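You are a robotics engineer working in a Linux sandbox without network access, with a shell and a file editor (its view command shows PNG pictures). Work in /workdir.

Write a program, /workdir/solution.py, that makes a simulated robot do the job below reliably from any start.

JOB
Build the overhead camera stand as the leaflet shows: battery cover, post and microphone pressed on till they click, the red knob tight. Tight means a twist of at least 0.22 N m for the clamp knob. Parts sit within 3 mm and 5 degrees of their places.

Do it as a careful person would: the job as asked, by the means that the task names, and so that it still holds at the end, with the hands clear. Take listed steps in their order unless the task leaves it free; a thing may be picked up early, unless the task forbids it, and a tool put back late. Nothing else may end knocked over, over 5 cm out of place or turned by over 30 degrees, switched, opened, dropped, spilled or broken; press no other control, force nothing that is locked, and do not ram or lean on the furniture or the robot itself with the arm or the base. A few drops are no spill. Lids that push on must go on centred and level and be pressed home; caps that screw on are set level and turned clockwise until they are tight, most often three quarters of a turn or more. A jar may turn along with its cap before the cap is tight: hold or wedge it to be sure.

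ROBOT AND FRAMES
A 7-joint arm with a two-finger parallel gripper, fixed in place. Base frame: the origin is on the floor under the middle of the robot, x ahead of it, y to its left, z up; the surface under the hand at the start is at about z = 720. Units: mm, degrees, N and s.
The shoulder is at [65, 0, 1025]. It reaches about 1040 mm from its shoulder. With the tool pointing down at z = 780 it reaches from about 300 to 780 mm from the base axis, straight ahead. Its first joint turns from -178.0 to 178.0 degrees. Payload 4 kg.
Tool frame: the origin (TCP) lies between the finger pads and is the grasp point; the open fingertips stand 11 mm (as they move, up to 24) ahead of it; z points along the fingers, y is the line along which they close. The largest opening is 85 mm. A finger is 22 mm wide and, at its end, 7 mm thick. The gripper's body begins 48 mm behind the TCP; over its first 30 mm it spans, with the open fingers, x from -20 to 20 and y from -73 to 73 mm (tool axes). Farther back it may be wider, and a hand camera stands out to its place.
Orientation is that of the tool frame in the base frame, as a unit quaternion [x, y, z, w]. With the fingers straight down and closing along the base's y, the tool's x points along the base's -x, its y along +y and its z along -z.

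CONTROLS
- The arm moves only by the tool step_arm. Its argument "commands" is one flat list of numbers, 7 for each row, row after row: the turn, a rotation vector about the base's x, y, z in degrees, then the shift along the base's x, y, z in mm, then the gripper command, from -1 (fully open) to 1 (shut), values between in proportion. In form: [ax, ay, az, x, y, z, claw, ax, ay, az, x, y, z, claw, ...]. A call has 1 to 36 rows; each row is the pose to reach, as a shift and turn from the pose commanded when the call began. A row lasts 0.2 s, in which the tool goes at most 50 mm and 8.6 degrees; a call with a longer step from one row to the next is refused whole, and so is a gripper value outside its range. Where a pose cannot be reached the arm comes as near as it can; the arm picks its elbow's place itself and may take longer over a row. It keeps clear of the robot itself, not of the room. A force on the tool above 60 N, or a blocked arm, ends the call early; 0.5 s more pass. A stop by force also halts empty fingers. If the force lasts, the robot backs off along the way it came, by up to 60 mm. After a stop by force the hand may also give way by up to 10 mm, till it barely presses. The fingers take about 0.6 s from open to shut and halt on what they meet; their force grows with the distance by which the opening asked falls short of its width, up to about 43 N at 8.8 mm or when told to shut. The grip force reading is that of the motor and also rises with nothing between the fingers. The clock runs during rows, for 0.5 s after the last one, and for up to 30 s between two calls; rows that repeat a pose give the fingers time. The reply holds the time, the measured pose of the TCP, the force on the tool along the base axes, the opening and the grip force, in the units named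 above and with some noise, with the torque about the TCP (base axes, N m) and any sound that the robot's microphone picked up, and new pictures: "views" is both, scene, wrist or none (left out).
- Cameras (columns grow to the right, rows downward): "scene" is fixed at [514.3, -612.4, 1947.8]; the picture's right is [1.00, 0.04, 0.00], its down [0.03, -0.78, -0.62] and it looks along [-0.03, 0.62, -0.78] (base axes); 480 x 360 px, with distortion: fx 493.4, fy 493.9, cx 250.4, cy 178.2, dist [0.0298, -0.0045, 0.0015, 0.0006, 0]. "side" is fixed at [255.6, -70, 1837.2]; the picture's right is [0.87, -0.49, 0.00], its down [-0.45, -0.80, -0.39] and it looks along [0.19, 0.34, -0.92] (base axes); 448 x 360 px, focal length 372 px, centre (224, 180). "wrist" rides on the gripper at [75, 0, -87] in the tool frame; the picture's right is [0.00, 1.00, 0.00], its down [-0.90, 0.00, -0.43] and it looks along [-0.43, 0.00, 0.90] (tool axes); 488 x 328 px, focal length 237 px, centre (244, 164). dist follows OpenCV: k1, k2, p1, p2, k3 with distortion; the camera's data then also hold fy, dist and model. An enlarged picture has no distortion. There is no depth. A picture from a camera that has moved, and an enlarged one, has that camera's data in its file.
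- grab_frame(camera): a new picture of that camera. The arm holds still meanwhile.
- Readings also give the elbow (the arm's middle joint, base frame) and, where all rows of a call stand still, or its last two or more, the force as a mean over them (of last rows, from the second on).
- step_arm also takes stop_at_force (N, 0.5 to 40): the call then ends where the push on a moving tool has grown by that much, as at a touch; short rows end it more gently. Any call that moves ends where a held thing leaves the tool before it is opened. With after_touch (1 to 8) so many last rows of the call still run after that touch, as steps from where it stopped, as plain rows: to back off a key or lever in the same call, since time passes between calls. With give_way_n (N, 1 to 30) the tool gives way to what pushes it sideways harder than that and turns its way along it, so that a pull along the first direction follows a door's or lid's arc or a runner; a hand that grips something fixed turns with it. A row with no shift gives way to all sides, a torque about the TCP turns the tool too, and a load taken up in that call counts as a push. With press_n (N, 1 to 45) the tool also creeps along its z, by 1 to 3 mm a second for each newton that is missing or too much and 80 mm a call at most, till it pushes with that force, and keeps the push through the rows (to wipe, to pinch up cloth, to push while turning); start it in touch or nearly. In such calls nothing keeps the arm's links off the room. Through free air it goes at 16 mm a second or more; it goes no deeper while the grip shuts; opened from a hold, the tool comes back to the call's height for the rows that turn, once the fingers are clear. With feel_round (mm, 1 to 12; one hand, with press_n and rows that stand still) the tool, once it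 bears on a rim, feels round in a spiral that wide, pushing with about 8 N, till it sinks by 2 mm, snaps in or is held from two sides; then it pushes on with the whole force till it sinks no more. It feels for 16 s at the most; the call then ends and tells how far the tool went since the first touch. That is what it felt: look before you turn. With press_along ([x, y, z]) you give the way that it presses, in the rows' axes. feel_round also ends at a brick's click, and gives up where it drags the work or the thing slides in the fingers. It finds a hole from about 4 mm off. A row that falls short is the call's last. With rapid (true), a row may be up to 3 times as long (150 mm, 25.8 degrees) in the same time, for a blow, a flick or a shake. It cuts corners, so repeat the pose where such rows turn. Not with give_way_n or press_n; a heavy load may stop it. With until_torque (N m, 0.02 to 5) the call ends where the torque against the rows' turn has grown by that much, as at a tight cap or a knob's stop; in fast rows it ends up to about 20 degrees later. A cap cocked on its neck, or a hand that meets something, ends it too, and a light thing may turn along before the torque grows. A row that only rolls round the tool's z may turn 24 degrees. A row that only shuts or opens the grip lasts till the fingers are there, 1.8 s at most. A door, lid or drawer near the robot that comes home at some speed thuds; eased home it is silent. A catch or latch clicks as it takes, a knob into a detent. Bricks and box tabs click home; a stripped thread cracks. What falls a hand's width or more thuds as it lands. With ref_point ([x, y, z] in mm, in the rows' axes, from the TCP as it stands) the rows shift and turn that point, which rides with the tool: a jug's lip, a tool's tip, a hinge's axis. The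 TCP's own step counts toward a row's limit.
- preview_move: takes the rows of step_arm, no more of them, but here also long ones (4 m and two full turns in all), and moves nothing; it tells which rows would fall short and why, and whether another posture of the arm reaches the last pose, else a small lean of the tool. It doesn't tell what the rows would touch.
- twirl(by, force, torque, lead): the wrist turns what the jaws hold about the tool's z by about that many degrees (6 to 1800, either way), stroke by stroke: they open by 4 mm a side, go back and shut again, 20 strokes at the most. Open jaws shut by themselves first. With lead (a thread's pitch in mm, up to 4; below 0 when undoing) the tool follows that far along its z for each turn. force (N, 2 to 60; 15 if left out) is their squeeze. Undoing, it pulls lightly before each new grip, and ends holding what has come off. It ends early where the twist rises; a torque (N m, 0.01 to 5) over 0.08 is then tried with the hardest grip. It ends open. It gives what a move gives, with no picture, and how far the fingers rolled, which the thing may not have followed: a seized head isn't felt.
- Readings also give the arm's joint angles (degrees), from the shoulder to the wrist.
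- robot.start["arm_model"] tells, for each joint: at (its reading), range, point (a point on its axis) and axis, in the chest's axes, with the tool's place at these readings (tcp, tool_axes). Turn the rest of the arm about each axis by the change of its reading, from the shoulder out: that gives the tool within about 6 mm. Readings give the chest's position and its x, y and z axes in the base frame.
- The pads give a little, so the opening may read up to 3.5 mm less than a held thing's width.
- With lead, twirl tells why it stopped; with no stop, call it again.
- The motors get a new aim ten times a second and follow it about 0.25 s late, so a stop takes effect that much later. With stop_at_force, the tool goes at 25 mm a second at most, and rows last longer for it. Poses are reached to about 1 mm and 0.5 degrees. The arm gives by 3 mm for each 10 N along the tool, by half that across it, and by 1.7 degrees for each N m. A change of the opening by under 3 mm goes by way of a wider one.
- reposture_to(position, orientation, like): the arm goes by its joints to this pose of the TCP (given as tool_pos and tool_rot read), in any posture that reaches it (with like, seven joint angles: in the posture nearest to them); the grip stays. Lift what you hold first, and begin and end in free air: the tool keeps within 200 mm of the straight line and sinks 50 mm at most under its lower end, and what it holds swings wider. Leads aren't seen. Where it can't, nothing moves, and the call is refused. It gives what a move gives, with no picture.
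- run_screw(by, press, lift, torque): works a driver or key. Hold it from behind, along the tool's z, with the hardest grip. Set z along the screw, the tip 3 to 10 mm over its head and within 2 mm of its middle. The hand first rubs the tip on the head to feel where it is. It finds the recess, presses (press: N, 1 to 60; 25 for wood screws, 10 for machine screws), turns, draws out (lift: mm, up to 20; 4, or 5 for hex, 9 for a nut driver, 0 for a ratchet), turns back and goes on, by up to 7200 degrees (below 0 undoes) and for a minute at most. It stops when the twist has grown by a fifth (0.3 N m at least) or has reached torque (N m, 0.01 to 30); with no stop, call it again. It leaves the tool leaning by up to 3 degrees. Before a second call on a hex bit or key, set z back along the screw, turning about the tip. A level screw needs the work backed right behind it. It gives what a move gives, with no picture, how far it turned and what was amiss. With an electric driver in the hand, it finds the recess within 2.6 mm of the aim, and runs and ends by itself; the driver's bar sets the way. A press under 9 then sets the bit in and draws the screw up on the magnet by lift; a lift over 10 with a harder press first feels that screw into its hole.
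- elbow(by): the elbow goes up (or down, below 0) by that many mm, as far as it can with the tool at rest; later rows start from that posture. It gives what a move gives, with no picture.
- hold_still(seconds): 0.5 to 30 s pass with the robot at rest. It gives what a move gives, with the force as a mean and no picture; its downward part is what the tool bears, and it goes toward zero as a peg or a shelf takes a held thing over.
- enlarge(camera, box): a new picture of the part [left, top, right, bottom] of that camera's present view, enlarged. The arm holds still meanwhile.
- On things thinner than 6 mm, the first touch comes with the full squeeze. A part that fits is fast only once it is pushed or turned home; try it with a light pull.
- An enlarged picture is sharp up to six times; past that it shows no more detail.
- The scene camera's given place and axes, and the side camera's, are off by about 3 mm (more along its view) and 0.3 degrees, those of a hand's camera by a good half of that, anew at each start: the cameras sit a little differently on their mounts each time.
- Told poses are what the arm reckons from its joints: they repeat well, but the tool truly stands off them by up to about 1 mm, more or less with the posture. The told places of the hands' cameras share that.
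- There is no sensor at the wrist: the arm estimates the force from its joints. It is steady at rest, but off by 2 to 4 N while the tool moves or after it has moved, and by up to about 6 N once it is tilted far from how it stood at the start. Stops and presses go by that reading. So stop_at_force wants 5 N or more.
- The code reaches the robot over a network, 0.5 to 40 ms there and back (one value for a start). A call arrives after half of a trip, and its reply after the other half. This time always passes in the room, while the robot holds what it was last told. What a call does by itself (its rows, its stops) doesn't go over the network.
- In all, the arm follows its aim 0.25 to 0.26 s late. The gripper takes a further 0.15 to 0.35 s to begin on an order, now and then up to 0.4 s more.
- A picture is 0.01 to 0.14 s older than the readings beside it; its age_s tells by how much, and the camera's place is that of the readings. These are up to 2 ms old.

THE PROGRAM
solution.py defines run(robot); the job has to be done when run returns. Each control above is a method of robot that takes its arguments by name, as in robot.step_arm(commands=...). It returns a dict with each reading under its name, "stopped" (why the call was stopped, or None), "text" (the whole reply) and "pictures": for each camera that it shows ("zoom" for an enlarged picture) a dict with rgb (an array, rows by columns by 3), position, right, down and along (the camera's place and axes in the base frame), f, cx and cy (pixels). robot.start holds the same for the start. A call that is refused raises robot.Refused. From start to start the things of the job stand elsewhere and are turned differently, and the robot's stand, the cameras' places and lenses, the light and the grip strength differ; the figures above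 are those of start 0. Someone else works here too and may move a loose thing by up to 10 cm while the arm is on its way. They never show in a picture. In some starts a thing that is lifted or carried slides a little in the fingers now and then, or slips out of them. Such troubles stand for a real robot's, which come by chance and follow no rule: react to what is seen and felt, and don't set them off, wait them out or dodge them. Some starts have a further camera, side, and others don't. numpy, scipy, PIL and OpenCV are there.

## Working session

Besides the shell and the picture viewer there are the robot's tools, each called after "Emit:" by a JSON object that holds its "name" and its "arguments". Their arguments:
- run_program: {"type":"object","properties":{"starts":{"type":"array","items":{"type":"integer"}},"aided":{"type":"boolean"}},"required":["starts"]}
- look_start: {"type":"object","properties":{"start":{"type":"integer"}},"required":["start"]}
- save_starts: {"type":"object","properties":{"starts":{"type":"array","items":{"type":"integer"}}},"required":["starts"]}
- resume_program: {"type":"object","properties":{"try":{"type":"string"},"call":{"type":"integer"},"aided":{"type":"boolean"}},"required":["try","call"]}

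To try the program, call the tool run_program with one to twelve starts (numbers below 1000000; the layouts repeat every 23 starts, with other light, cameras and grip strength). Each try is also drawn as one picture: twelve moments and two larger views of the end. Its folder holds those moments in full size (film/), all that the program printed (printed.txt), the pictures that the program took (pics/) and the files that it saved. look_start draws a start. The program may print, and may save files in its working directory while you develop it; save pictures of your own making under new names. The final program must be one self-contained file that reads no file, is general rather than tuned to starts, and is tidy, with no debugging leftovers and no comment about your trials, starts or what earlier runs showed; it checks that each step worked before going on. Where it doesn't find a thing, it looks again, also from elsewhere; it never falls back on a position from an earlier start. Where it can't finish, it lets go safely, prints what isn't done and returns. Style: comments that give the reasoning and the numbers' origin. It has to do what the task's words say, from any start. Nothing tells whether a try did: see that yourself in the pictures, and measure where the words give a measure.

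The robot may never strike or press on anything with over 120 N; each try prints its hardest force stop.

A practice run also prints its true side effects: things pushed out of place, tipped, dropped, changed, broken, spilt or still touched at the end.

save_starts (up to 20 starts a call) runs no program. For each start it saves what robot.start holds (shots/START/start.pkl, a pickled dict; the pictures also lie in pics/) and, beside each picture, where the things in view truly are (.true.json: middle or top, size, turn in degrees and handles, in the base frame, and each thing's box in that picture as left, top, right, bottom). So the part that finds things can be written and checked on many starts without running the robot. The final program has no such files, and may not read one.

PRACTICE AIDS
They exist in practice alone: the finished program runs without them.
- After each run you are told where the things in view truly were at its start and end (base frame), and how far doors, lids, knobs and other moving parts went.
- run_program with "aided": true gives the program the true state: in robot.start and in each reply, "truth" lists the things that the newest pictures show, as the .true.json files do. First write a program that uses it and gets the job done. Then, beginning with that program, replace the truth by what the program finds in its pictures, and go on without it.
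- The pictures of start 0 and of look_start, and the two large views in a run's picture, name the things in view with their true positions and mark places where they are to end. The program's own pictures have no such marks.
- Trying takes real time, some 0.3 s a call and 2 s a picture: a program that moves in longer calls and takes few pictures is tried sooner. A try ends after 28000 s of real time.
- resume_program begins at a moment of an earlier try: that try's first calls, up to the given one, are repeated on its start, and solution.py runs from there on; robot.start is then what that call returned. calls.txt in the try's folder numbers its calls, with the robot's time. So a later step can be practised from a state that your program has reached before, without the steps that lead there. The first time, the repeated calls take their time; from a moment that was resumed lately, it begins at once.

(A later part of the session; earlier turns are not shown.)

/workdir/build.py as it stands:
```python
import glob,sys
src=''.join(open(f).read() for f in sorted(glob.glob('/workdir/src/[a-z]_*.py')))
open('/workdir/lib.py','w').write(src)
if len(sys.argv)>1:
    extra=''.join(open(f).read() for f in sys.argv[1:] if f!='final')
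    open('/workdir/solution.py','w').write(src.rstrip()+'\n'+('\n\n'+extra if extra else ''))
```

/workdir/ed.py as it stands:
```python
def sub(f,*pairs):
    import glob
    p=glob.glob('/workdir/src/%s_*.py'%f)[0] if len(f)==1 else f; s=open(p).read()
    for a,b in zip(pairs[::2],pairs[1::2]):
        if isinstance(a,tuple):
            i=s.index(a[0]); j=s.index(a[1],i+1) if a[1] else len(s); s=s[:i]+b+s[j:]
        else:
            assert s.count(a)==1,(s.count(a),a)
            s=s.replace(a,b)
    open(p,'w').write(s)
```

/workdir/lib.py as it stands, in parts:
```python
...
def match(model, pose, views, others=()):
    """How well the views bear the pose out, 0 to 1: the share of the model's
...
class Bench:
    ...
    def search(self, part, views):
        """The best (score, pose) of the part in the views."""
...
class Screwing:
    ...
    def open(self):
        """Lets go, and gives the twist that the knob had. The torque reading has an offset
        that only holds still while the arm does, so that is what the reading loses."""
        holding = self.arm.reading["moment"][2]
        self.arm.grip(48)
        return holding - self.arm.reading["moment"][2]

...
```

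View /workdir/tmp/v.png

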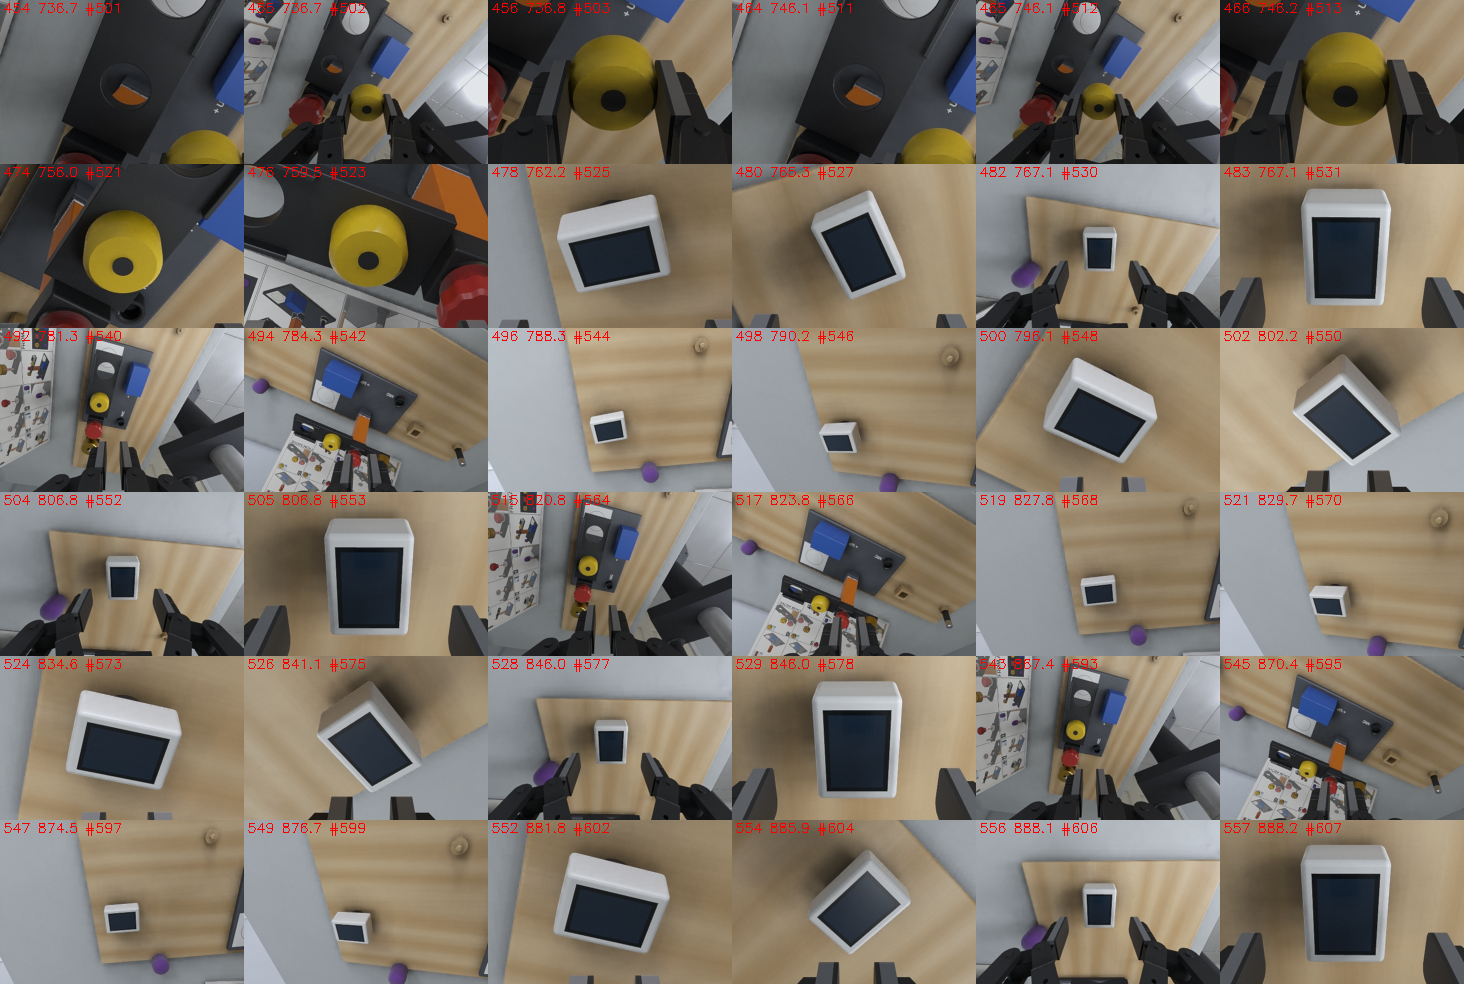

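```bash
cd /workdir && sed -n '484,491p;506,514p;530,542p' runs/042_start234/calls.txt | awk '{printf "%s:%s%s ",$1,$2,($4=="step_arm"?"":$4)}'; echo; cat > tmp/q.py <<'E'
import glob,re
for f in sorted(glob.glob('runs/0[23]*/log.txt')):
    L=open(f).read().split('\n'); out=[]; cur=None; any_=0
    for i,l in enumerate(L):
        m=re.match(r' *> pick (.*?) grip',l)
        if m: cur=m[1].split()[-1][:3]; out.append('.'); t0=None
        if re.search(r' w 0\.0 .*held thing left',l) and out and out[-1]=='.':
            nxt=next((x for x in L[i:] if re.match(r' *[<!>] ',x)),'x x').split()[1]
            ff=re.findall(r' w [\d.]+ ([\d.]+)',' '.join(L[max(i-6,0):i]))
            out[-1]='%s/%s/%s '%(cur,nxt[:4],ff[-1][:2]); any_=1
    if any_: print(f[5:].split('/')[0],''.join(out))
E
python3 tmp/q.py
```

```text
484:768.7 485:770.4 486:772.4 487:774.8 488:776.1 489:777.4 490:778.7 491:781.3 506:808.4 507:810.1 508:811.9 509:813.6 510:814.5 511:815.6 512:816.9 513:818.2 514:820.8 530:847.5 531:849.0 532:850.9 533:852.4 534:853.5 535:855.6 536:856.9 537:858.2 538:860.8 539:861.7 540:864.2 541:865.1reposture_to 542:867.4 
021_start5 bat/take/0. ................
022_start12 .........was/take/19 ..
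022_start23 .bat/take/38 
024_start12 ..............cam/take/19 ...
024_start23 .bat/take/38 ......
024_start34 ...cov/take/34 ..............
031_start49 ......sle/take/31 ........
031_start51 bat/take/2. .....................
035_start19 bat/set_/28 ..................
035_start20 .bat/take/29 ................
035_start40 .............cam/take/33 ....
037_start59 .bat/take/2. ...................
037_start61 ...cov/set_/16 ...................
037_start66 bat/take/0. ....................
037_start67 bat/pick/32 ......................Traceback (most recent call last):
  File "/workdir/tmp/q.py", line 10, in <module>
    out[-1]='%s/%s/%s '%(cur,nxt[:4],ff[-1][:2]); any_=1
                                     ~~^^^^
IndexError: list index out of range
```

```bash
cd /workdir && cat > tmp/q.py <<'E'
import glob,re
for f in sorted(glob.glob('runs/0[23]*/log.txt')):
    L=open(f).read().split('\n'); out=[]; cur=None; any_=0; inj=0
    for i,l in enumerate(L):
        m=re.match(r' *> pick (.*?) grip',l)
        if m: cur=m[1].split()[-1][:3]; out.append('.'); inj=0
        if 'injected' in l: inj=1
        m=re.match(r' *! (\w+) SETBACK it (has slipped|is no longer)',l)
        if m and out and out[-1]=='.' and not inj:
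            out[-1]=' %s/%s '%(cur,m[1][:4]); any_=1
    if any_: print(f[5:].split('/')[0],''.join(out))
E
python3 tmp/q.py
```

```text
021_start5  bat/take ................
022_start12 ......... was/take ..
022_start2 ...................... foa/do 
022_start23 . bat/take 
022_start6 ................. foa/do . foa/do .. foa/do 
022_start8 ................. foa/do 
023_start23 ............. foa/do  foa/set_  foa/set_ .... foa/look .
023_start31 ............... foa/pick .
024_start12 .............. cam/take ...
024_start23 . bat/take ......
024_start34 ... cov/take ..............
031_start49 ...... sle/take ........
031_start50 .................. foa/pick ..
031_start51  bat/take .....................
032_start18 ...................... foa/pick .
035_start19  bat/set_ ..................
035_start20 . bat/take ................
035_start40 ............. cam/take ....
037_start59 . bat/take ...................
037_start61 ... cov/look ...................
037_start66  bat/take ....................
037_start67  bat/pick ......................
038_start47 . bat/set_ 
038_start63 ........... wei/take  wei/pick ..
038_start64 ....... sle/take ...............
038_start68 ........ was/set_ ... was/lowe .........
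```

```bash
cd /workdir && cat > tmp/e.py <<'E'
from ed import sub
sub('h','''        setback = None
        for _ in range(8):''','''        setback = None
        for _ in range(10):''')
E
python3 -c "exec(open('tmp/e.py').read())"; python3 build.py; (OMP_NUM_THREADS=1 timeout 550 python3 t13.py 0 300 2>&1 | tail -4) & (OMP_NUM_THREADS=1 timeout 550 python3 t13.py 600 860 2>&1 | tail -4); wait; python3 build.py dev/trace.py
```

```text
288 (6, 2) cover [-330.  263.    9.] r 825 tilt 90 ['shove', 'shove', 90, 0] 1
[((True, 0), 122), ((True, 1), 115), ((True, 2), 62), ((True, 4), 1)]
613 (9, 2) cover [-280.  213.    9.] r 805 tilt 90 ['shove', 'shove', 'shove', 'shove', 'shove', 'shove'] 1
738 (11, 10) camera [265. 187.   9.] r 818 tilt 90 ['shove', 'shove', 'shove', 'shove', 'shove', 'stuck'] 5
[((False, 6), 2), ((True, 0), 116), ((True, 1), 84), ((True, 2), 58)]
```

Emit:
{"name": "run_program", "arguments": {"starts": [231,235,239,243,247,251]}}

```text
start 231: the program ran to its end; ended at 972 s after 597 calls; force stops 0; side effects: none; picture: runs/044_start231/film.png
truly, at the start (base frame, mm): green battery middle [135.0, 745.0, 733.0], turned -132.0 degrees; green battery middle [216.0, 284.0, 745.0], turned -168.0 degrees; spacer sleeve middle [129.0, 452.0, 778.0], turned 149.0 degrees; camera boom middle [287.0, 355.0, 751.0], turned 131.0 degrees; wide washer middle [452.0, 197.0, 741.0], turned -45.0 degrees; brass counterweight middle [680.0, 162.0, 743.0], turned -46.0 degrees; spot lamp middle [732.0, 211.0, 748.0], turned 54.0 degrees; small camera middle [518.0, 66.0, 754.0], turned 6.0 degrees; foam windscreen middle [679.0, 270.0, 752.0], turned -105.0 degrees; battery cover middle [177.0, 549.0, 760.0], turned 156.0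 degrees; stand post middle [100.0, 605.0, 813.0], turned -168.0 degrees; clamp knob middle [611.0, 222.0, 745.0], turned 115.0 degrees; pencil microphone middle [169.0, 678.0, 769.0], turned -45.0 degrees; camera stand base middle [406.0, 420.0, 752.0], turned -45.0 degrees; camera parts board middle [367.0, 381.0, 740.0], turned -45.0 degrees; camera stand leaflet middle [688.0, 522.0, 853.0], turned -47.0 degrees
truly, at the end (base frame, mm): green battery middle [403.0, 353.0, 769.0], turned 163.0 degrees; green battery middle [424.0, 333.0, 769.0], turned 87.0 degrees; spacer sleeve middle [411.0, 467.0, 826.0], turned 134.0 degrees; camera boom middle [433.0, 444.0, 891.0], turned -46.0 degrees; wide washer middle [410.0, 467.0, 895.0], turned -81.0 degrees; brass counterweight middle [363.0, 516.0, 893.0], turned 18.0 degrees; spot lamp middle [451.0, 426.0, 886.0], turned 136.0 degrees; small camera middle [493.0, 383.0, 888.0], turned -46.0 degrees; foam windscreen middle [304.0, 452.0, 813.0], turned -63.0 degrees; battery cover middle [413.0, 343.0, 772.0], turned 135.0 degrees; stand post middle [410.0, 467.0, 826.0], turned 134.0 degrees; clamp knob middle [410.0, 467.0, 910.0], turned -125.0 degrees; pencil microphone middle [304.0, 453.0, 782.0], turned -31.0 degrees; camera parts board middle [367.0, 381.0, 740.0], turned -45.0 degrees; camera stand base middle [406.0, 421.0, 752.0], turned -45.0 degrees
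The stand is built.

start 235: the program ran to its end; ended at 955 s after 595 calls; force stops 0; side effects: none; picture: runs/044_start235/film.png
truly, at the start (base frame, mm): green battery middle [130.0, 464.0, 757.0], turned 19.0 degrees; green battery middle [42.0, 508.0, 757.0], turned 151.0 degrees; spacer sleeve middle [177.0, 593.0, 778.0], turned -131.0 degrees; camera boom middle [305.0, 315.0, 751.0], turned -45.0 degrees; wide washer middle [452.0, 197.0, 741.0], turned -45.0 degrees; brass counterweight middle [479.0, 69.0, 743.0], turned 105.0 degrees; spot lamp middle [595.0, 115.0, 748.0], turned 179.0 degrees; small camera middle [590.0, 255.0, 754.0], turned -168.0 degrees; foam windscreen middle [735.0, 144.0, 736.0], turned -131.0 degrees; battery cover middle [337.0, 661.0, 755.0], turned 87.0 degrees; stand post middle [88.0, 719.0, 801.0], turned 124.0 degrees; clamp knob middle [699.0, 285.0, 733.0], turned 29.0 degrees; pencil microphone middle [169.0, 678.0, 769.0], turned -45.0 degrees; camera parts board middle [367.0, 381.0, 740.0], turned -45.0 degrees; camera stand base middle [406.0, 420.0, 752.0], turned -45.0 degrees
truly, at the end (base frame, mm): green battery middle [402.0, 355.0, 769.0], turned -25.0 degrees; green battery middle [424.0, 332.0, 769.0], turned 20.0 degrees; spacer sleeve middle [410.0, 467.0, 826.0], turned -136.0 degrees; camera boom middle [433.0, 444.0, 891.0], turned -45.0 degrees; wide washer middle [410.0, 467.0, 895.0], turned -83.0 degrees; brass counterweight middle [363.0, 516.0, 893.0], turned 162.0 degrees; spot lamp middle [450.0, 426.0, 886.0], turned -85.0 degrees; small camera middle [493.0, 384.0, 888.0], turned 135.0 degrees; foam windscreen middle [304.0, 452.0, 813.0], turned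 72.0 degrees; battery cover middle [413.0, 343.0, 772.0], turned -45.0 degrees; stand post middle [410.0, 467.0, 826.0], turned 135.0 degrees; clamp knob middle [410.0, 467.0, 910.0], turned 143.0 degrees; pencil microphone middle [304.0, 453.0, 782.0], turned -36.0 degrees; camera parts board middle [367.0, 381.0, 740.0], turned -45.0 degrees; camera stand base middle [406.0, 421.0, 752.0], turned -45.0 degrees
post: it has slid too far in the fingers
The stand is built.

start 239: the program ran to its end; ended at 1001 s after 610 calls; force stops 0; side effects: none; picture: runs/044_start239/film.png
truly, at the start (base frame, mm): green battery middle [300.0, 322.0, 757.0], turned -21.0 degrees; green battery middle [296.0, 685.0, 745.0], turned -6.0 degrees; spacer sleeve middle [354.0, 620.0, 778.0], turned 126.0 degrees; camera boom middle [447.0, 245.0, 751.0], turned -45.0 degrees; wide washer middle [593.0, 127.0, 741.0], turned -45.0 degrees; brass counterweight middle [508.0, 82.0, 739.0], turned 16.0 degrees; spot lamp middle [794.0, 7.0, 736.0], turned -26.0 degrees; small camera middle [721.0, 185.0, 754.0], turned -112.0 degrees; foam windscreen middle [884.0, 79.0, 736.0], turned 43.0 degrees; battery cover middle [460.0, 569.0, 760.0], turned -178.0 degrees; stand post middle [351.0, 406.0, 813.0], turned -7.0 degrees; clamp knob middle [597.0, 20.0, 745.0], turned 41.0 degrees; pencil microphone middle [310.0, 607.0, 769.0], turned -45.0 degrees; camera parts board middle [508.0, 311.0, 740.0], turned -45.0 degrees; camera stand base middle [547.0, 349.0, 752.0], turned -45.0 degrees
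truly, at the end (base frame, mm): green battery middle [565.0, 261.0, 769.0], turned -147.0 degrees; green battery middle [544.0, 283.0, 769.0], turned -17.0 degrees; spacer sleeve middle [550.0, 395.0, 826.0], turned 135.0 degrees; camera boom middle [574.0, 372.0, 891.0], turned -46.0 degrees; wide washer middle [551.0, 396.0, 895.0], turned -43.0 degrees; brass counterweight middle [504.0, 445.0, 893.0], turned 79.0 degrees; spot lamp middle [591.0, 355.0, 886.0], turned -50.0 degrees; small camera middle [634.0, 312.0, 888.0], turned 134.0 degrees; foam windscreen middle [444.0, 380.0, 813.0], turned 157.0 degrees; battery cover middle [554.0, 271.0, 772.0], turned 135.0 degrees; stand post middle [551.0, 395.0, 826.0], turned -45.0 degrees; clamp knob middle [551.0, 395.0, 910.0], turned 175.0 degrees; pencil microphone middle [445.0, 381.0, 782.0], turned -28.0 degrees; camera parts board middle [508.0, 310.0, 740.0], turned -45.0 degrees; camera stand base middle [547.0, 349.0, 752.0], turned -45.0 degrees
truly, parts that move: door lever turns from 0 (shut) to 40 (open) degrees: -0 at the start, -0 to -0 on the way, -0 at the end
boom: it has slipped out of the fingers
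The stand is built.

start 243: the program ran to its end; ended at 901 s after 566 calls; force stops 0; side effects: none; picture: runs/044_start243/film.png
truly, at the start (base frame, mm): green battery middle [81.0, 482.0, 757.0], turned 107.0 degrees; green battery middle [231.0, 351.0, 757.0], turned 62.0 degrees; spacer sleeve middle [192.0, 690.0, 766.0], turned 155.0 degrees; camera boom middle [376.0, 245.0, 751.0], turned -45.0 degrees; wide washer middle [523.0, 127.0, 741.0], turned -45.0 degrees; brass counterweight middle [759.0, 180.0, 743.0], turned 129.0 degrees; spot lamp middle [427.0, 91.0, 736.0], turned 30.0 degrees; small camera middle [662.0, 204.0, 754.0], turned 73.0 degrees; foam windscreen middle [621.0, 124.0, 752.0], turned 157.0 degrees; battery cover middle [175.0, 465.0, 760.0], turned 29.0 degrees; stand post middle [274.0, 497.0, 813.0], turned 107.0 degrees; clamp knob middle [756.0, 15.0, 733.0], turned -39.0 degrees; pencil microphone middle [240.0, 607.0, 769.0], turned -45.0 degrees
truly, at the end (base frame, mm): green battery middle [473.0, 283.0, 769.0], turned 50.0 degrees; green battery middle [495.0, 262.0, 769.0], turned -49.0 degrees; spacer sleeve middle [480.0, 397.0, 826.0], turned 134.0 degrees; camera boom middle [504.0, 373.0, 891.0], turned -45.0 degrees; wide washer middle [480.0, 397.0, 895.0], turned -55.0 degrees; brass counterweight middle [433.0, 446.0, 893.0], turned -149.0 degrees; spot lamp middle [521.0, 357.0, 886.0], turned -3.0 degrees; small camera middle [563.0, 313.0, 888.0], turned -46.0 degrees; foam windscreen middle [374.0, 382.0, 813.0], turned -161.0 degrees; battery cover middle [484.0, 273.0, 772.0], turned 135.0 degrees; stand post middle [480.0, 396.0, 826.0], turned 45.0 degrees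; clamp knob middle [480.0, 396.0, 910.0], turned 91.0 degrees; pencil microphone middle [374.0, 382.0, 782.0], turned -35.0 degrees; camera parts board middle [438.0, 311.0, 740.0], turned -45.0 degrees; camera stand base middle [477.0, 350.0, 752.0], turned -45.0 degrees
truly, parts that move: door lever turns from 0 (shut) to 40 (open) degrees: -0 at the start, -0 to -0 on the way, -0 at the end
The stand is built.

start 247: the program ran to its end; ended at 930 s after 567 calls; force stops 0; side effects: none; picture: runs/044_start247/film.png
truly, at the start (base frame, mm): green battery middle [175.0, 574.0, 745.0], turned -150.0 degrees; green battery middle [280.0, 267.0, 757.0], turned -179.0 degrees; spacer sleeve middle [434.0, 487.0, 778.0], turned -88.0 degrees; camera boom middle [141.0, 376.0, 747.0], turned -38.0 degrees; wide washer middle [558.0, 91.0, 741.0], turned -45.0 degrees; brass counterweight middle [558.0, -39.0, 738.0], turned -179.0 degrees; spot lamp middle [376.0, 225.0, 748.0], turned -138.0 degrees; small camera middle [781.0, 255.0, 741.0], turned -30.0 degrees; foam windscreen middle [904.0, 22.0, 737.0], turned -136.0 degrees; battery cover middle [194.0, 518.0, 760.0], turned -140.0 degrees; stand post middle [326.0, 589.0, 813.0], turned 70.0 degrees; clamp knob middle [769.0, 50.0, 745.0], turned -34.0 degrees; pencil microphone middle [275.0, 572.0, 769.0], turned -45.0 degrees; door lever middle [-307.0, 644.0, 1021.0], turned to -0.0 degrees (shut 0.0, open 40.0)
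truly, at the end (base frame, mm): green battery middle [509.0, 247.0, 769.0], turned 128.0 degrees; green battery middle [530.0, 226.0, 769.0], turned 85.0 degrees; spacer sleeve middle [517.0, 360.0, 826.0], turned -135.0 degrees; camera boom middle [540.0, 338.0, 891.0], turned -45.0 degrees; wide washer middle [516.0, 361.0, 895.0], turned -55.0 degrees; brass counterweight middle [468.0, 410.0, 893.0], turned -89.0 degrees; spot lamp middle [557.0, 321.0, 886.0], turned 175.0 degrees; small camera middle [600.0, 277.0, 888.0], turned -45.0 degrees; foam windscreen middle [410.0, 346.0, 813.0], turned -70.0 degrees; battery cover middle [520.0, 237.0, 772.0], turned 135.0 degrees; stand post middle [516.0, 360.0, 826.0], turned 45.0 degrees; clamp knob middle [516.0, 360.0, 910.0], turned 90.0 degrees; pencil microphone middle [410.0, 346.0, 782.0], turned -18.0 degrees; camera parts board middle [473.0, 275.0, 740.0], turned -45.0 degrees; camera stand base middle [513.0, 314.0, 752.0], turned -45.0 degrees
truly, parts that move: door lever turns from 0 (shut) to 40 (open) degrees: -0 at the start, -0 to -0 on the way, -0 at the end
The stand is built.

start 251: the program ran to its end; ended at 1074 s after 651 calls; force stops 0; side effects: none; picture: runs/044_start251/film.png
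truly, at the start (base frame, mm): green battery middle [138.0, 513.0, 745.0], turned 63.0 degrees; green battery middle [343.0, 610.0, 757.0], turned 142.0 degrees; spacer sleeve middle [292.0, 425.0, 778.0], turned -3.0 degrees; camera boom middle [453.0, 69.0, 748.0], turned -40.0 degrees; wide washer middle [558.0, 91.0, 741.0], turned -45.0 degrees; brass counterweight middle [750.0, 238.0, 731.0], turned 2.0 degrees; spot lamp middle [826.0, 14.0, 736.0], turned -155.0 degrees; small camera middle [641.0, 122.0, 754.0], turned 166.0 degrees; foam windscreen middle [695.0, 19.0, 752.0], turned -172.0 degrees; battery cover middle [266.0, 658.0, 748.0], turned 38.0 degrees; stand post middle [453.0, 504.0, 813.0], turned 127.0 degrees; clamp knob middle [788.0, 170.0, 745.0], turned 62.0 degrees; pencil microphone middle [275.0, 572.0, 769.0], turned -45.0 degrees; camera parts board middle [473.0, 275.0, 740.0], turned -45.0 degrees; camera stand base middle [512.0, 314.0, 752.0], turned -45.0 degrees
truly, at the end (base frame, mm): green battery middle [530.0, 226.0, 769.0], turned -61.0 degrees; green battery middle [508.0, 248.0, 769.0], turned 104.0 degrees; spacer sleeve middle [516.0, 361.0, 826.0], turned -46.0 degrees; camera boom middle [539.0, 338.0, 891.0], turned -45.0 degrees; wide washer middle [515.0, 362.0, 895.0], turned -80.0 degrees; brass counterweight middle [467.0, 410.0, 893.0], turned 14.0 degrees; spot lamp middle [555.0, 321.0, 886.0], turned -163.0 degrees; small camera middle [598.0, 278.0, 888.0], turned 135.0 degrees; foam windscreen middle [409.0, 347.0, 813.0], turned -134.0 degrees; battery cover middle [519.0, 237.0, 772.0], turned -45.0 degrees; stand post middle [515.0, 361.0, 826.0], turned 134.0 degrees; clamp knob middle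 [515.0, 361.0, 910.0], turned -73.0 degrees; pencil microphone middle [409.0, 347.0, 782.0], turned -20.0 degrees; camera parts board middle [473.0, 276.0, 740.0], turned -45.0 degrees; camera stand base middle [512.0, 315.0, 752.0], turned -45.0 degrees
truly, parts that move: door lever turns from 0 (shut) to 40 (open) degrees: -0 at the start, -0 to -0 on the way, -0 at the end
The stand is built.
```

```bash
cd /workdir && python3 build.py final && python3 -m py_compile solution.py && awk 'length>120' solution.py | wc -l && wc solution.py && grep -n -i "trace\|open(\|truth\|imwrite\|pickle" solution.py | head; diff solution.py bak/final_042.py | head -80; cp solution.py bak/final_045.py; rm -rf bak/src_045; cp -r src bak/src_045
```

```text
0
  2272  15475 120808 solution.py
1722:    def open(self):
1739:        self.open()
1753:            torques.append(self.open())
307d306
<     knuckle = min(half + 2, 0.6 * half + 10.5)  # wide open, it slopes inward right behind the pad
310c309
<               (19.5, knuckle, half + 16, tip - 40, tip - 52), (14, half + 12, half + 33, tip - 40, tip - 62),
---
>               (19.5, half + 2, half + 16, tip - 40, tip - 52), (14, half + 12, half + 33, tip - 40, tip - 62),
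2202c2201
<         for _ in range(10):
---
>         for _ in range(8):
```

Emit:
{"name": "run_program", "arguments": {"starts": [232,236,240,244,248,252]}}

```text
start 232: the program ran to its end; ended at 1042 s after 650 calls; force stops 0; side effects: none; picture: runs/045_start232/film.png
truly, at the start (base frame, mm): green battery middle [698.0, 205.0, 745.0], turned -44.0 degrees; green battery middle [539.0, 398.0, 757.0], turned -34.0 degrees; spacer sleeve middle [412.0, 373.0, 778.0], turned -122.0 degrees; camera boom middle [464.0, 234.0, 751.0], turned 0.0 degrees; wide washer middle [459.0, -130.0, 741.0], turned -90.0 degrees; brass counterweight middle [622.0, -246.0, 743.0], turned -104.0 degrees; spot lamp middle [750.0, -307.0, 736.0], turned 145.0 degrees; small camera middle [650.0, -167.0, 754.0], turned 2.0 degrees; foam windscreen middle [544.0, -348.0, 740.0], turned 30.0 degrees; battery cover middle [538.0, 498.0, 741.0], turned 1.0 degrees; stand post middle [622.0, 551.0, 733.0], turned 96.0 degrees; clamp knob middle [401.0, -182.0, 745.0], turned -134.0 degrees; pencil microphone middle [599.0, 410.0, 769.0], turned -90.0 degrees; camera stand base middle [584.0, 60.0, 752.0], turned -90.0 degrees; camera parts board middle [529.0, 60.0, 740.0], turned -90.0 degrees
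truly, at the end (base frame, mm): green battery middle [535.0, 15.0, 769.0], turned -68.0 degrees; green battery middle [535.0, -15.0, 769.0], turned -165.0 degrees; spacer sleeve middle [619.0, 90.0, 826.0], turned 179.0 degrees; camera boom middle [620.0, 57.0, 891.0], turned -91.0 degrees; wide washer middle [620.0, 90.0, 895.0], turned -98.0 degrees; brass counterweight middle [621.0, 158.0, 893.0], turned -39.0 degrees; spot lamp middle [620.0, 33.0, 886.0], turned -85.0 degrees; small camera middle [619.0, -27.0, 888.0], turned -91.0 degrees; foam windscreen middle [535.0, 154.0, 813.0], turned 90.0 degrees; battery cover middle [534.0, 0.0, 772.0], turned -90.0 degrees; stand post middle [620.0, 90.0, 826.0], turned 90.0 degrees; clamp knob middle [620.0, 90.0, 910.0], turned 3.0 degrees; pencil microphone middle [535.0, 155.0, 782.0], turned -83.0 degrees; camera parts board middle [529.0, 60.0, 740.0], turned -90.0 degrees; camera stand base middle [585.0, 60.0, 752.0], turned -90.0 degrees
truly, parts that move: door lever turns from 0 (shut) to 40 (open) degrees: -0 at the start, -0 to -0 on the way, -0 at the end
The stand is built.

start 236: the program ran to its end; ended at 867 s after 526 calls; force stops 0; side effects: none; picture: runs/045_start236/film.png
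truly, at the start (base frame, mm): green battery middle [115.0, 422.0, 757.0], turned 177.0 degrees; green battery middle [385.0, 574.0, 757.0], turned -115.0 degrees; spacer sleeve middle [53.0, 587.0, 736.0], turned 56.0 degrees; camera boom middle [316.0, 227.0, 751.0], turned -48.0 degrees; wide washer middle [523.0, 127.0, 741.0], turned -45.0 degrees; brass counterweight middle [700.0, 256.0, 743.0], turned 57.0 degrees; spot lamp middle [727.0, 106.0, 748.0], turned 42.0 degrees; small camera middle [675.0, -56.0, 742.0], turned -44.0 degrees; foam windscreen middle [428.0, 84.0, 740.0], turned -39.0 degrees; battery cover middle [320.0, 677.0, 755.0], turned -128.0 degrees; stand post middle [339.0, 301.0, 813.0], turned -157.0 degrees; clamp knob middle [645.0, 119.0, 745.0], turned 95.0 degrees; pencil microphone middle [240.0, 607.0, 769.0], turned -45.0 degrees; camera parts board middle [438.0, 310.0, 740.0], turned -45.0 degrees; camera stand base middle [477.0, 349.0, 752.0], turned -45.0 degrees
truly, at the end (base frame, mm): green battery middle [494.0, 262.0, 769.0], turned 56.0 degrees; green battery middle [473.0, 283.0, 769.0], turned -138.0 degrees; spacer sleeve middle [480.0, 396.0, 826.0], turned 45.0 degrees; camera boom middle [503.0, 373.0, 891.0], turned -46.0 degrees; wide washer middle [480.0, 397.0, 895.0], turned -53.0 degrees; brass counterweight middle [433.0, 445.0, 893.0], turned 111.0 degrees; spot lamp middle [521.0, 356.0, 886.0], turned 22.0 degrees; small camera middle [562.0, 312.0, 888.0], turned -46.0 degrees; foam windscreen middle [374.0, 382.0, 813.0], turned -3.0 degrees; battery cover middle [484.0, 272.0, 772.0], turned 135.0 degrees; stand post middle [480.0, 396.0, 826.0], turned -135.0 degrees; clamp knob middle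 [480.0, 396.0, 910.0], turned -142.0 degrees; pencil microphone middle [374.0, 382.0, 782.0], turned -32.0 degrees; camera parts board middle [438.0, 311.0, 740.0], turned -45.0 degrees; camera stand base middle [477.0, 350.0, 752.0], turned -45.0 degrees
truly, parts that move: door lever turns from 0 (shut) to 40 (open) degrees: -0 at the start, -0 to -0 on the way, -0 at the end
The stand is built.

start 240: the program ran to its end; ended at 921 s after 573 calls; force stops 0; side effects: none; picture: runs/045_start240/film.png
truly, at the start (base frame, mm): green battery middle [349.0, 315.0, 757.0], turned 47.0 degrees; green battery middle [421.0, 521.0, 757.0], turned -172.0 degrees; spacer sleeve middle [160.0, 586.0, 766.0], turned 94.0 degrees; camera boom middle [354.0, 188.0, 751.0], turned -35.0 degrees; wide washer middle [558.0, 91.0, 741.0], turned -45.0 degrees; brass counterweight middle [755.0, 177.0, 743.0], turned 35.0 degrees; spot lamp middle [810.0, 19.0, 736.0], turned 20.0 degrees; small camera middle [618.0, 110.0, 754.0], turned -41.0 degrees; foam windscreen middle [721.0, -73.0, 740.0], turned 89.0 degrees; battery cover middle [247.0, 648.0, 748.0], turned -153.0 degrees; stand post middle [306.0, 446.0, 813.0], turned -23.0 degrees; clamp knob middle [786.0, 113.0, 745.0], turned 62.0 degrees; pencil microphone middle [275.0, 572.0, 769.0], turned -45.0 degrees; camera parts board middle [473.0, 275.0, 740.0], turned -45.0 degrees; camera stand base middle [512.0, 314.0, 752.0], turned -45.0 degrees
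truly, at the end (base frame, mm): green battery middle [530.0, 226.0, 769.0], turned -38.0 degrees; green battery middle [508.0, 249.0, 769.0], turned 157.0 degrees; spacer sleeve middle [515.0, 361.0, 826.0], turned 44.0 degrees; camera boom middle [539.0, 338.0, 891.0], turned -45.0 degrees; wide washer middle [515.0, 362.0, 895.0], turned -43.0 degrees; brass counterweight middle [468.0, 409.0, 893.0], turned 94.0 degrees; spot lamp middle [556.0, 322.0, 886.0], turned 1.0 degrees; small camera middle [598.0, 278.0, 888.0], turned -45.0 degrees; foam windscreen middle [409.0, 346.0, 813.0], turned 132.0 degrees; battery cover middle [519.0, 237.0, 772.0], turned 135.0 degrees; stand post middle [515.0, 361.0, 826.0], turned -45.0 degrees; clamp knob middle [515.0, 361.0, 910.0], turned -178.0 degrees; pencil microphone middle [409.0, 347.0, 782.0], turned -31.0 degrees; camera parts board middle [473.0, 275.0, 740.0], turned -45.0 degrees; camera stand base middle [512.0, 315.0, 752.0], turned -45.0 degrees
truly, parts that move: door lever turns from 0 (shut) to 40 (open) degrees: -0 at the start, -0 to -0 on the way, -0 at the end
The stand is built.

start 244: the program ran to its end; ended at 984 s after 599 calls; force stops 0; side effects: none; picture: runs/045_start244/film.png
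truly, at the start (base frame, mm): green battery middle [520.0, 273.0, 757.0], turned -16.0 degrees; green battery middle [585.0, 507.0, 745.0], turned -73.0 degrees; spacer sleeve middle [676.0, 343.0, 778.0], turned -123.0 degrees; camera boom middle [430.0, 140.0, 751.0], turned -84.0 degrees; wide washer middle [459.0, -130.0, 741.0], turned -90.0 degrees; brass counterweight middle [440.0, -45.0, 743.0], turned 49.0 degrees; spot lamp middle [746.0, -302.0, 736.0], turned -83.0 degrees; small camera middle [621.0, -371.0, 742.0], turned -160.0 degrees; foam windscreen middle [492.0, -278.0, 752.0], turned -79.0 degrees; battery cover middle [527.0, 432.0, 760.0], turned -43.0 degrees; stand post middle [641.0, 482.0, 801.0], turned 16.0 degrees; clamp knob middle [647.0, -238.0, 745.0], turned -7.0 degrees; pencil microphone middle [599.0, 410.0, 769.0], turned -90.0 degrees; camera parts board middle [529.0, 60.0, 740.0], turned -90.0 degrees; camera stand base middle [584.0, 60.0, 752.0], turned -90.0 degrees
truly, at the end (base frame, mm): green battery middle [535.0, -15.0, 769.0], turned -132.0 degrees; green battery middle [534.0, 16.0, 769.0], turned -110.0 degrees; spacer sleeve middle [619.0, 90.0, 826.0], turned -180.0 degrees; camera boom middle [619.0, 57.0, 891.0], turned -91.0 degrees; wide washer middle [620.0, 91.0, 895.0], turned -94.0 degrees; brass counterweight middle [620.0, 158.0, 893.0], turned 89.0 degrees; spot lamp middle [618.0, 33.0, 886.0], turned -151.0 degrees; small camera middle [618.0, -27.0, 888.0], turned 90.0 degrees; foam windscreen middle [534.0, 155.0, 813.0], turned -31.0 degrees; battery cover middle [534.0, 0.0, 772.0], turned -90.0 degrees; stand post middle [619.0, 90.0, 826.0], turned 0.0 degrees; clamp knob middle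 [619.0, 90.0, 910.0], turned 110.0 degrees; pencil microphone middle [534.0, 155.0, 782.0], turned -85.0 degrees; camera parts board middle [529.0, 60.0, 740.0], turned -90.0 degrees; camera stand base middle [584.0, 60.0, 752.0], turned -90.0 degrees
truly, parts that move: door lever turns from 0 (shut) to 40 (open) degrees: -0 at the start, -0 to -0 on the way, -0 at the end
first battery: it has been moved
The stand is built.

start 248: the program ran to its end; ended at 881 s after 545 calls; force stops 0; side effects: none; picture: runs/045_start248/film.png
truly, at the start (base frame, mm): green battery middle [221.0, 519.0, 757.0], turned -91.0 degrees; green battery middle [142.0, 304.0, 745.0], turned -66.0 degrees; spacer sleeve middle [17.0, 451.0, 778.0], turned -43.0 degrees; camera boom middle [305.0, 245.0, 751.0], turned -45.0 degrees; wide washer middle [452.0, 127.0, 741.0], turned -45.0 degrees; brass counterweight middle [724.0, 184.0, 738.0], turned 31.0 degrees; spot lamp middle [293.0, 152.0, 736.0], turned -53.0 degrees; small camera middle [637.0, -3.0, 742.0], turned -33.0 degrees; foam windscreen middle [700.0, 285.0, 740.0], turned 178.0 degrees; battery cover middle [64.0, 628.0, 748.0], turned 164.0 degrees; stand post middle [93.0, 468.0, 813.0], turned -14.0 degrees; clamp knob middle [697.0, 108.0, 745.0], turned -173.0 degrees; pencil microphone middle [169.0, 607.0, 769.0], turned -45.0 degrees
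truly, at the end (base frame, mm): green battery middle [403.0, 284.0, 769.0], turned -124.0 degrees; green battery middle [424.0, 262.0, 769.0], turned 167.0 degrees; spacer sleeve middle [410.0, 397.0, 826.0], turned -135.0 degrees; camera boom middle [433.0, 373.0, 891.0], turned -46.0 degrees; wide washer middle [410.0, 397.0, 895.0], turned -44.0 degrees; brass counterweight middle [362.0, 446.0, 893.0], turned 94.0 degrees; spot lamp middle [450.0, 356.0, 886.0], turned -99.0 degrees; small camera middle [492.0, 313.0, 888.0], turned -46.0 degrees; foam windscreen middle [621.0, 197.0, 752.0], turned -150.0 degrees; battery cover middle [414.0, 272.0, 772.0], turned -45.0 degrees; stand post middle [410.0, 396.0, 826.0], turned -45.0 degrees; clamp knob middle [410.0, 396.0, 910.0], turned -65.0 degrees; pencil microphone middle [304.0, 382.0, 782.0], turned -31.0 degrees; camera stand base middle [407.0, 350.0, 752.0], turned -45.0 degrees; camera parts board middle [367.0, 311.0, 740.0], turned -45.0 degrees; camera stand leaflet middle [553.0, 558.0, 853.0], turned -51.0 degrees
post: it has slipped out of the fingers
foam: there is no free way for the hand
foam: there is no free way for the hand
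foam: there is no free way for the hand
foam: there is no free way for the hand
foam: there is no free way for the hand
foam: there is no free way for the hand
foam: there is no free way for the hand
foam: there is no free way for the hand
foam: there is no free way for the hand
foam: there is no free way for the hand
Gave up: there is no free way for the hand
Gave up: there is no free way for the hand
Not done: the foam isn't in place

start 252: the program ran to its end; ended at 978 s after 606 calls; force stops 0; side effects: none; picture: runs/045_start252/film.png
truly, at the start (base frame, mm): green battery middle [280.0, 652.0, 757.0], turned 117.0 degrees; green battery middle [349.0, 573.0, 757.0], turned 86.0 degrees; spacer sleeve middle [201.0, 542.0, 778.0], turned 127.0 degrees; camera boom middle [301.0, 269.0, 751.0], turned -60.0 degrees; wide washer middle [487.0, 162.0, 741.0], turned -45.0 degrees; brass counterweight middle [562.0, 52.0, 743.0], turned -128.0 degrees; spot lamp middle [566.0, 141.0, 748.0], turned 53.0 degrees; small camera middle [762.0, 74.0, 742.0], turned -63.0 degrees; foam windscreen middle [419.0, 87.0, 740.0], turned 66.0 degrees; battery cover middle [131.0, 458.0, 760.0], turned -30.0 degrees; stand post middle [126.0, 658.0, 801.0], turned 156.0 degrees; clamp knob middle [664.0, 161.0, 745.0], turned -87.0 degrees; pencil microphone middle [204.0, 643.0, 769.0], turned -45.0 degrees; door lever middle [-377.0, 715.0, 1021.0], turned to -0.0 degrees (shut 0.0, open 40.0)
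truly, at the end (base frame, mm): green battery middle [438.0, 318.0, 769.0], turned 90.0 degrees; green battery middle [459.0, 295.0, 769.0], turned -19.0 degrees; spacer sleeve middle [445.0, 431.0, 826.0], turned 134.0 degrees; camera boom middle [469.0, 407.0, 891.0], turned -46.0 degrees; wide washer middle [445.0, 431.0, 895.0], turned -71.0 degrees; brass counterweight middle [398.0, 480.0, 893.0], turned -91.0 degrees; spot lamp middle [486.0, 391.0, 886.0], turned 20.0 degrees; small camera middle [527.0, 346.0, 888.0], turned -46.0 degrees; foam windscreen middle [339.0, 416.0, 813.0], turned 112.0 degrees; battery cover middle [449.0, 307.0, 772.0], turned 135.0 degrees; stand post middle [445.0, 431.0, 826.0], turned 135.0 degrees; clamp knob middle [445.0, 431.0, 910.0], turned 25.0 degrees; pencil microphone middle [339.0, 417.0, 782.0], turned -37.0 degrees; camera parts board middle [402.0, 346.0, 740.0], turned -45.0 degrees; camera stand base middle [442.0, 385.0, 752.0], turned -45.0 degrees
truly, parts that move: door lever turns from 0 (shut) to 40 (open) degrees: -0 at the start, -0 to -0 on the way, -0 at the end
sleeve: it has slipped out of the fingers
camera: it has slipped out of the fingers
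The stand is built.
```

View /workdir/runs/045_start248/film.png

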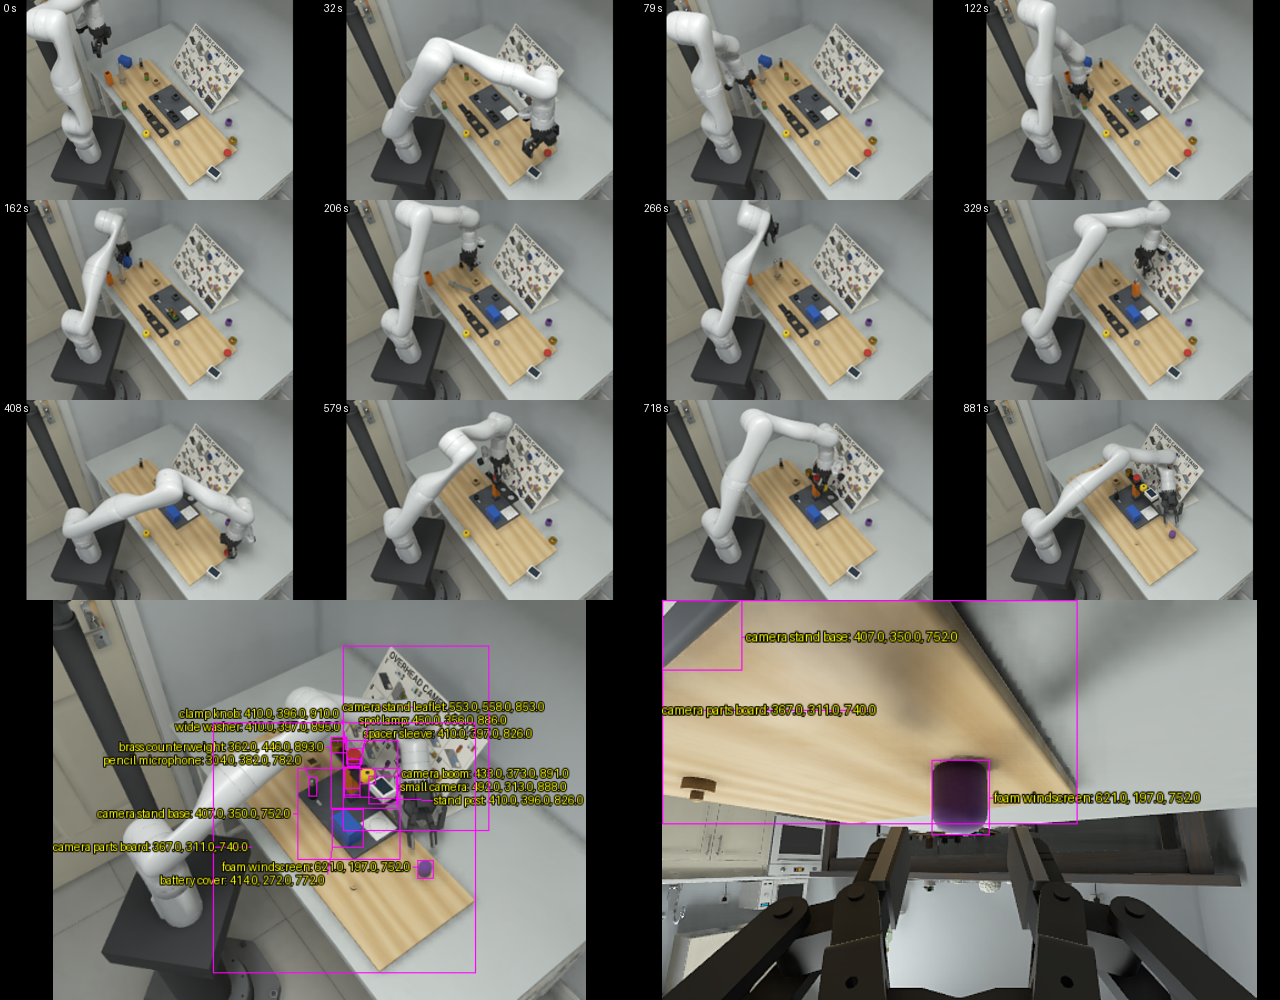

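```bash
cd /workdir && tail -60 runs/045_start248/calls.txt | cut -c1-220; grep -n "no free way" src/*.py; wc -l src/*.py
```

```text
486 778.6 s step_arm
487 780.6 s step_arm
488 781.9 s step_arm
489 783.4 s step_arm
490 787.7 s step_arm
491 787.7 s enlarge
492 787.7 s enlarge
493 787.8 s enlarge
494 788.8 s step_arm
495 790.0 s step_arm
496 791.1 s step_arm
497 794.0 s step_arm
498 795.3 s step_arm
499 796.1 s step_arm
500 797.8 s step_arm
501 799.1 s step_arm
502 803.7 s step_arm
503 803.8 s enlarge
504 810.8 s step_arm
505 810.8 s enlarge
506 818.0 s step_arm
507 819.6 s elbow
508 819.6 s enlarge
509 821.7 s step_arm
510 823.9 s step_arm
511 825.2 s step_arm
512 826.7 s step_arm
513 826.7 s enlarge
514 830.0 s step_arm
515 830.0 s enlarge
516 831.1 s step_arm
517 832.5 s elbow
518 835.7 s step_arm
519 837.2 s step_arm
520 838.3 s step_arm
521 840.0 s step_arm
522 841.6 s step_arm
523 841.6 s enlarge
524 847.1 s step_arm
525 847.1 s enlarge
526 848.8 s step_arm
527 848.8 s enlarge
528 855.9 s step_arm
529 857.3 s elbow
530 857.3 s enlarge
531 859.4 s step_arm
532 861.7 s step_arm
533 863.7 s step_arm
534 864.5 s step_arm
535 866.0 s step_arm
536 866.0 s enlarge
537 869.4 s step_arm
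538 871.0 s elbow
539 871.0 s enlarge
540 872.0 s step_arm
541 873.4 s elbow
542 876.7 s step_arm
543 878.0 s step_arm
544 879.4 s step_arm
545 881.0 s step_arm
src/f_plan.py:79:        raise Setback("there is no free way for the hand")
   234 src/a_geom.py
   170 src/b_models.py
   281 src/c_vision.py
   275 src/d_bench.py
   151 src/e_arm.py
   320 src/f_plan.py
   246 src/g_eyes.py
   595 src/h_build.py
  2272 total
```

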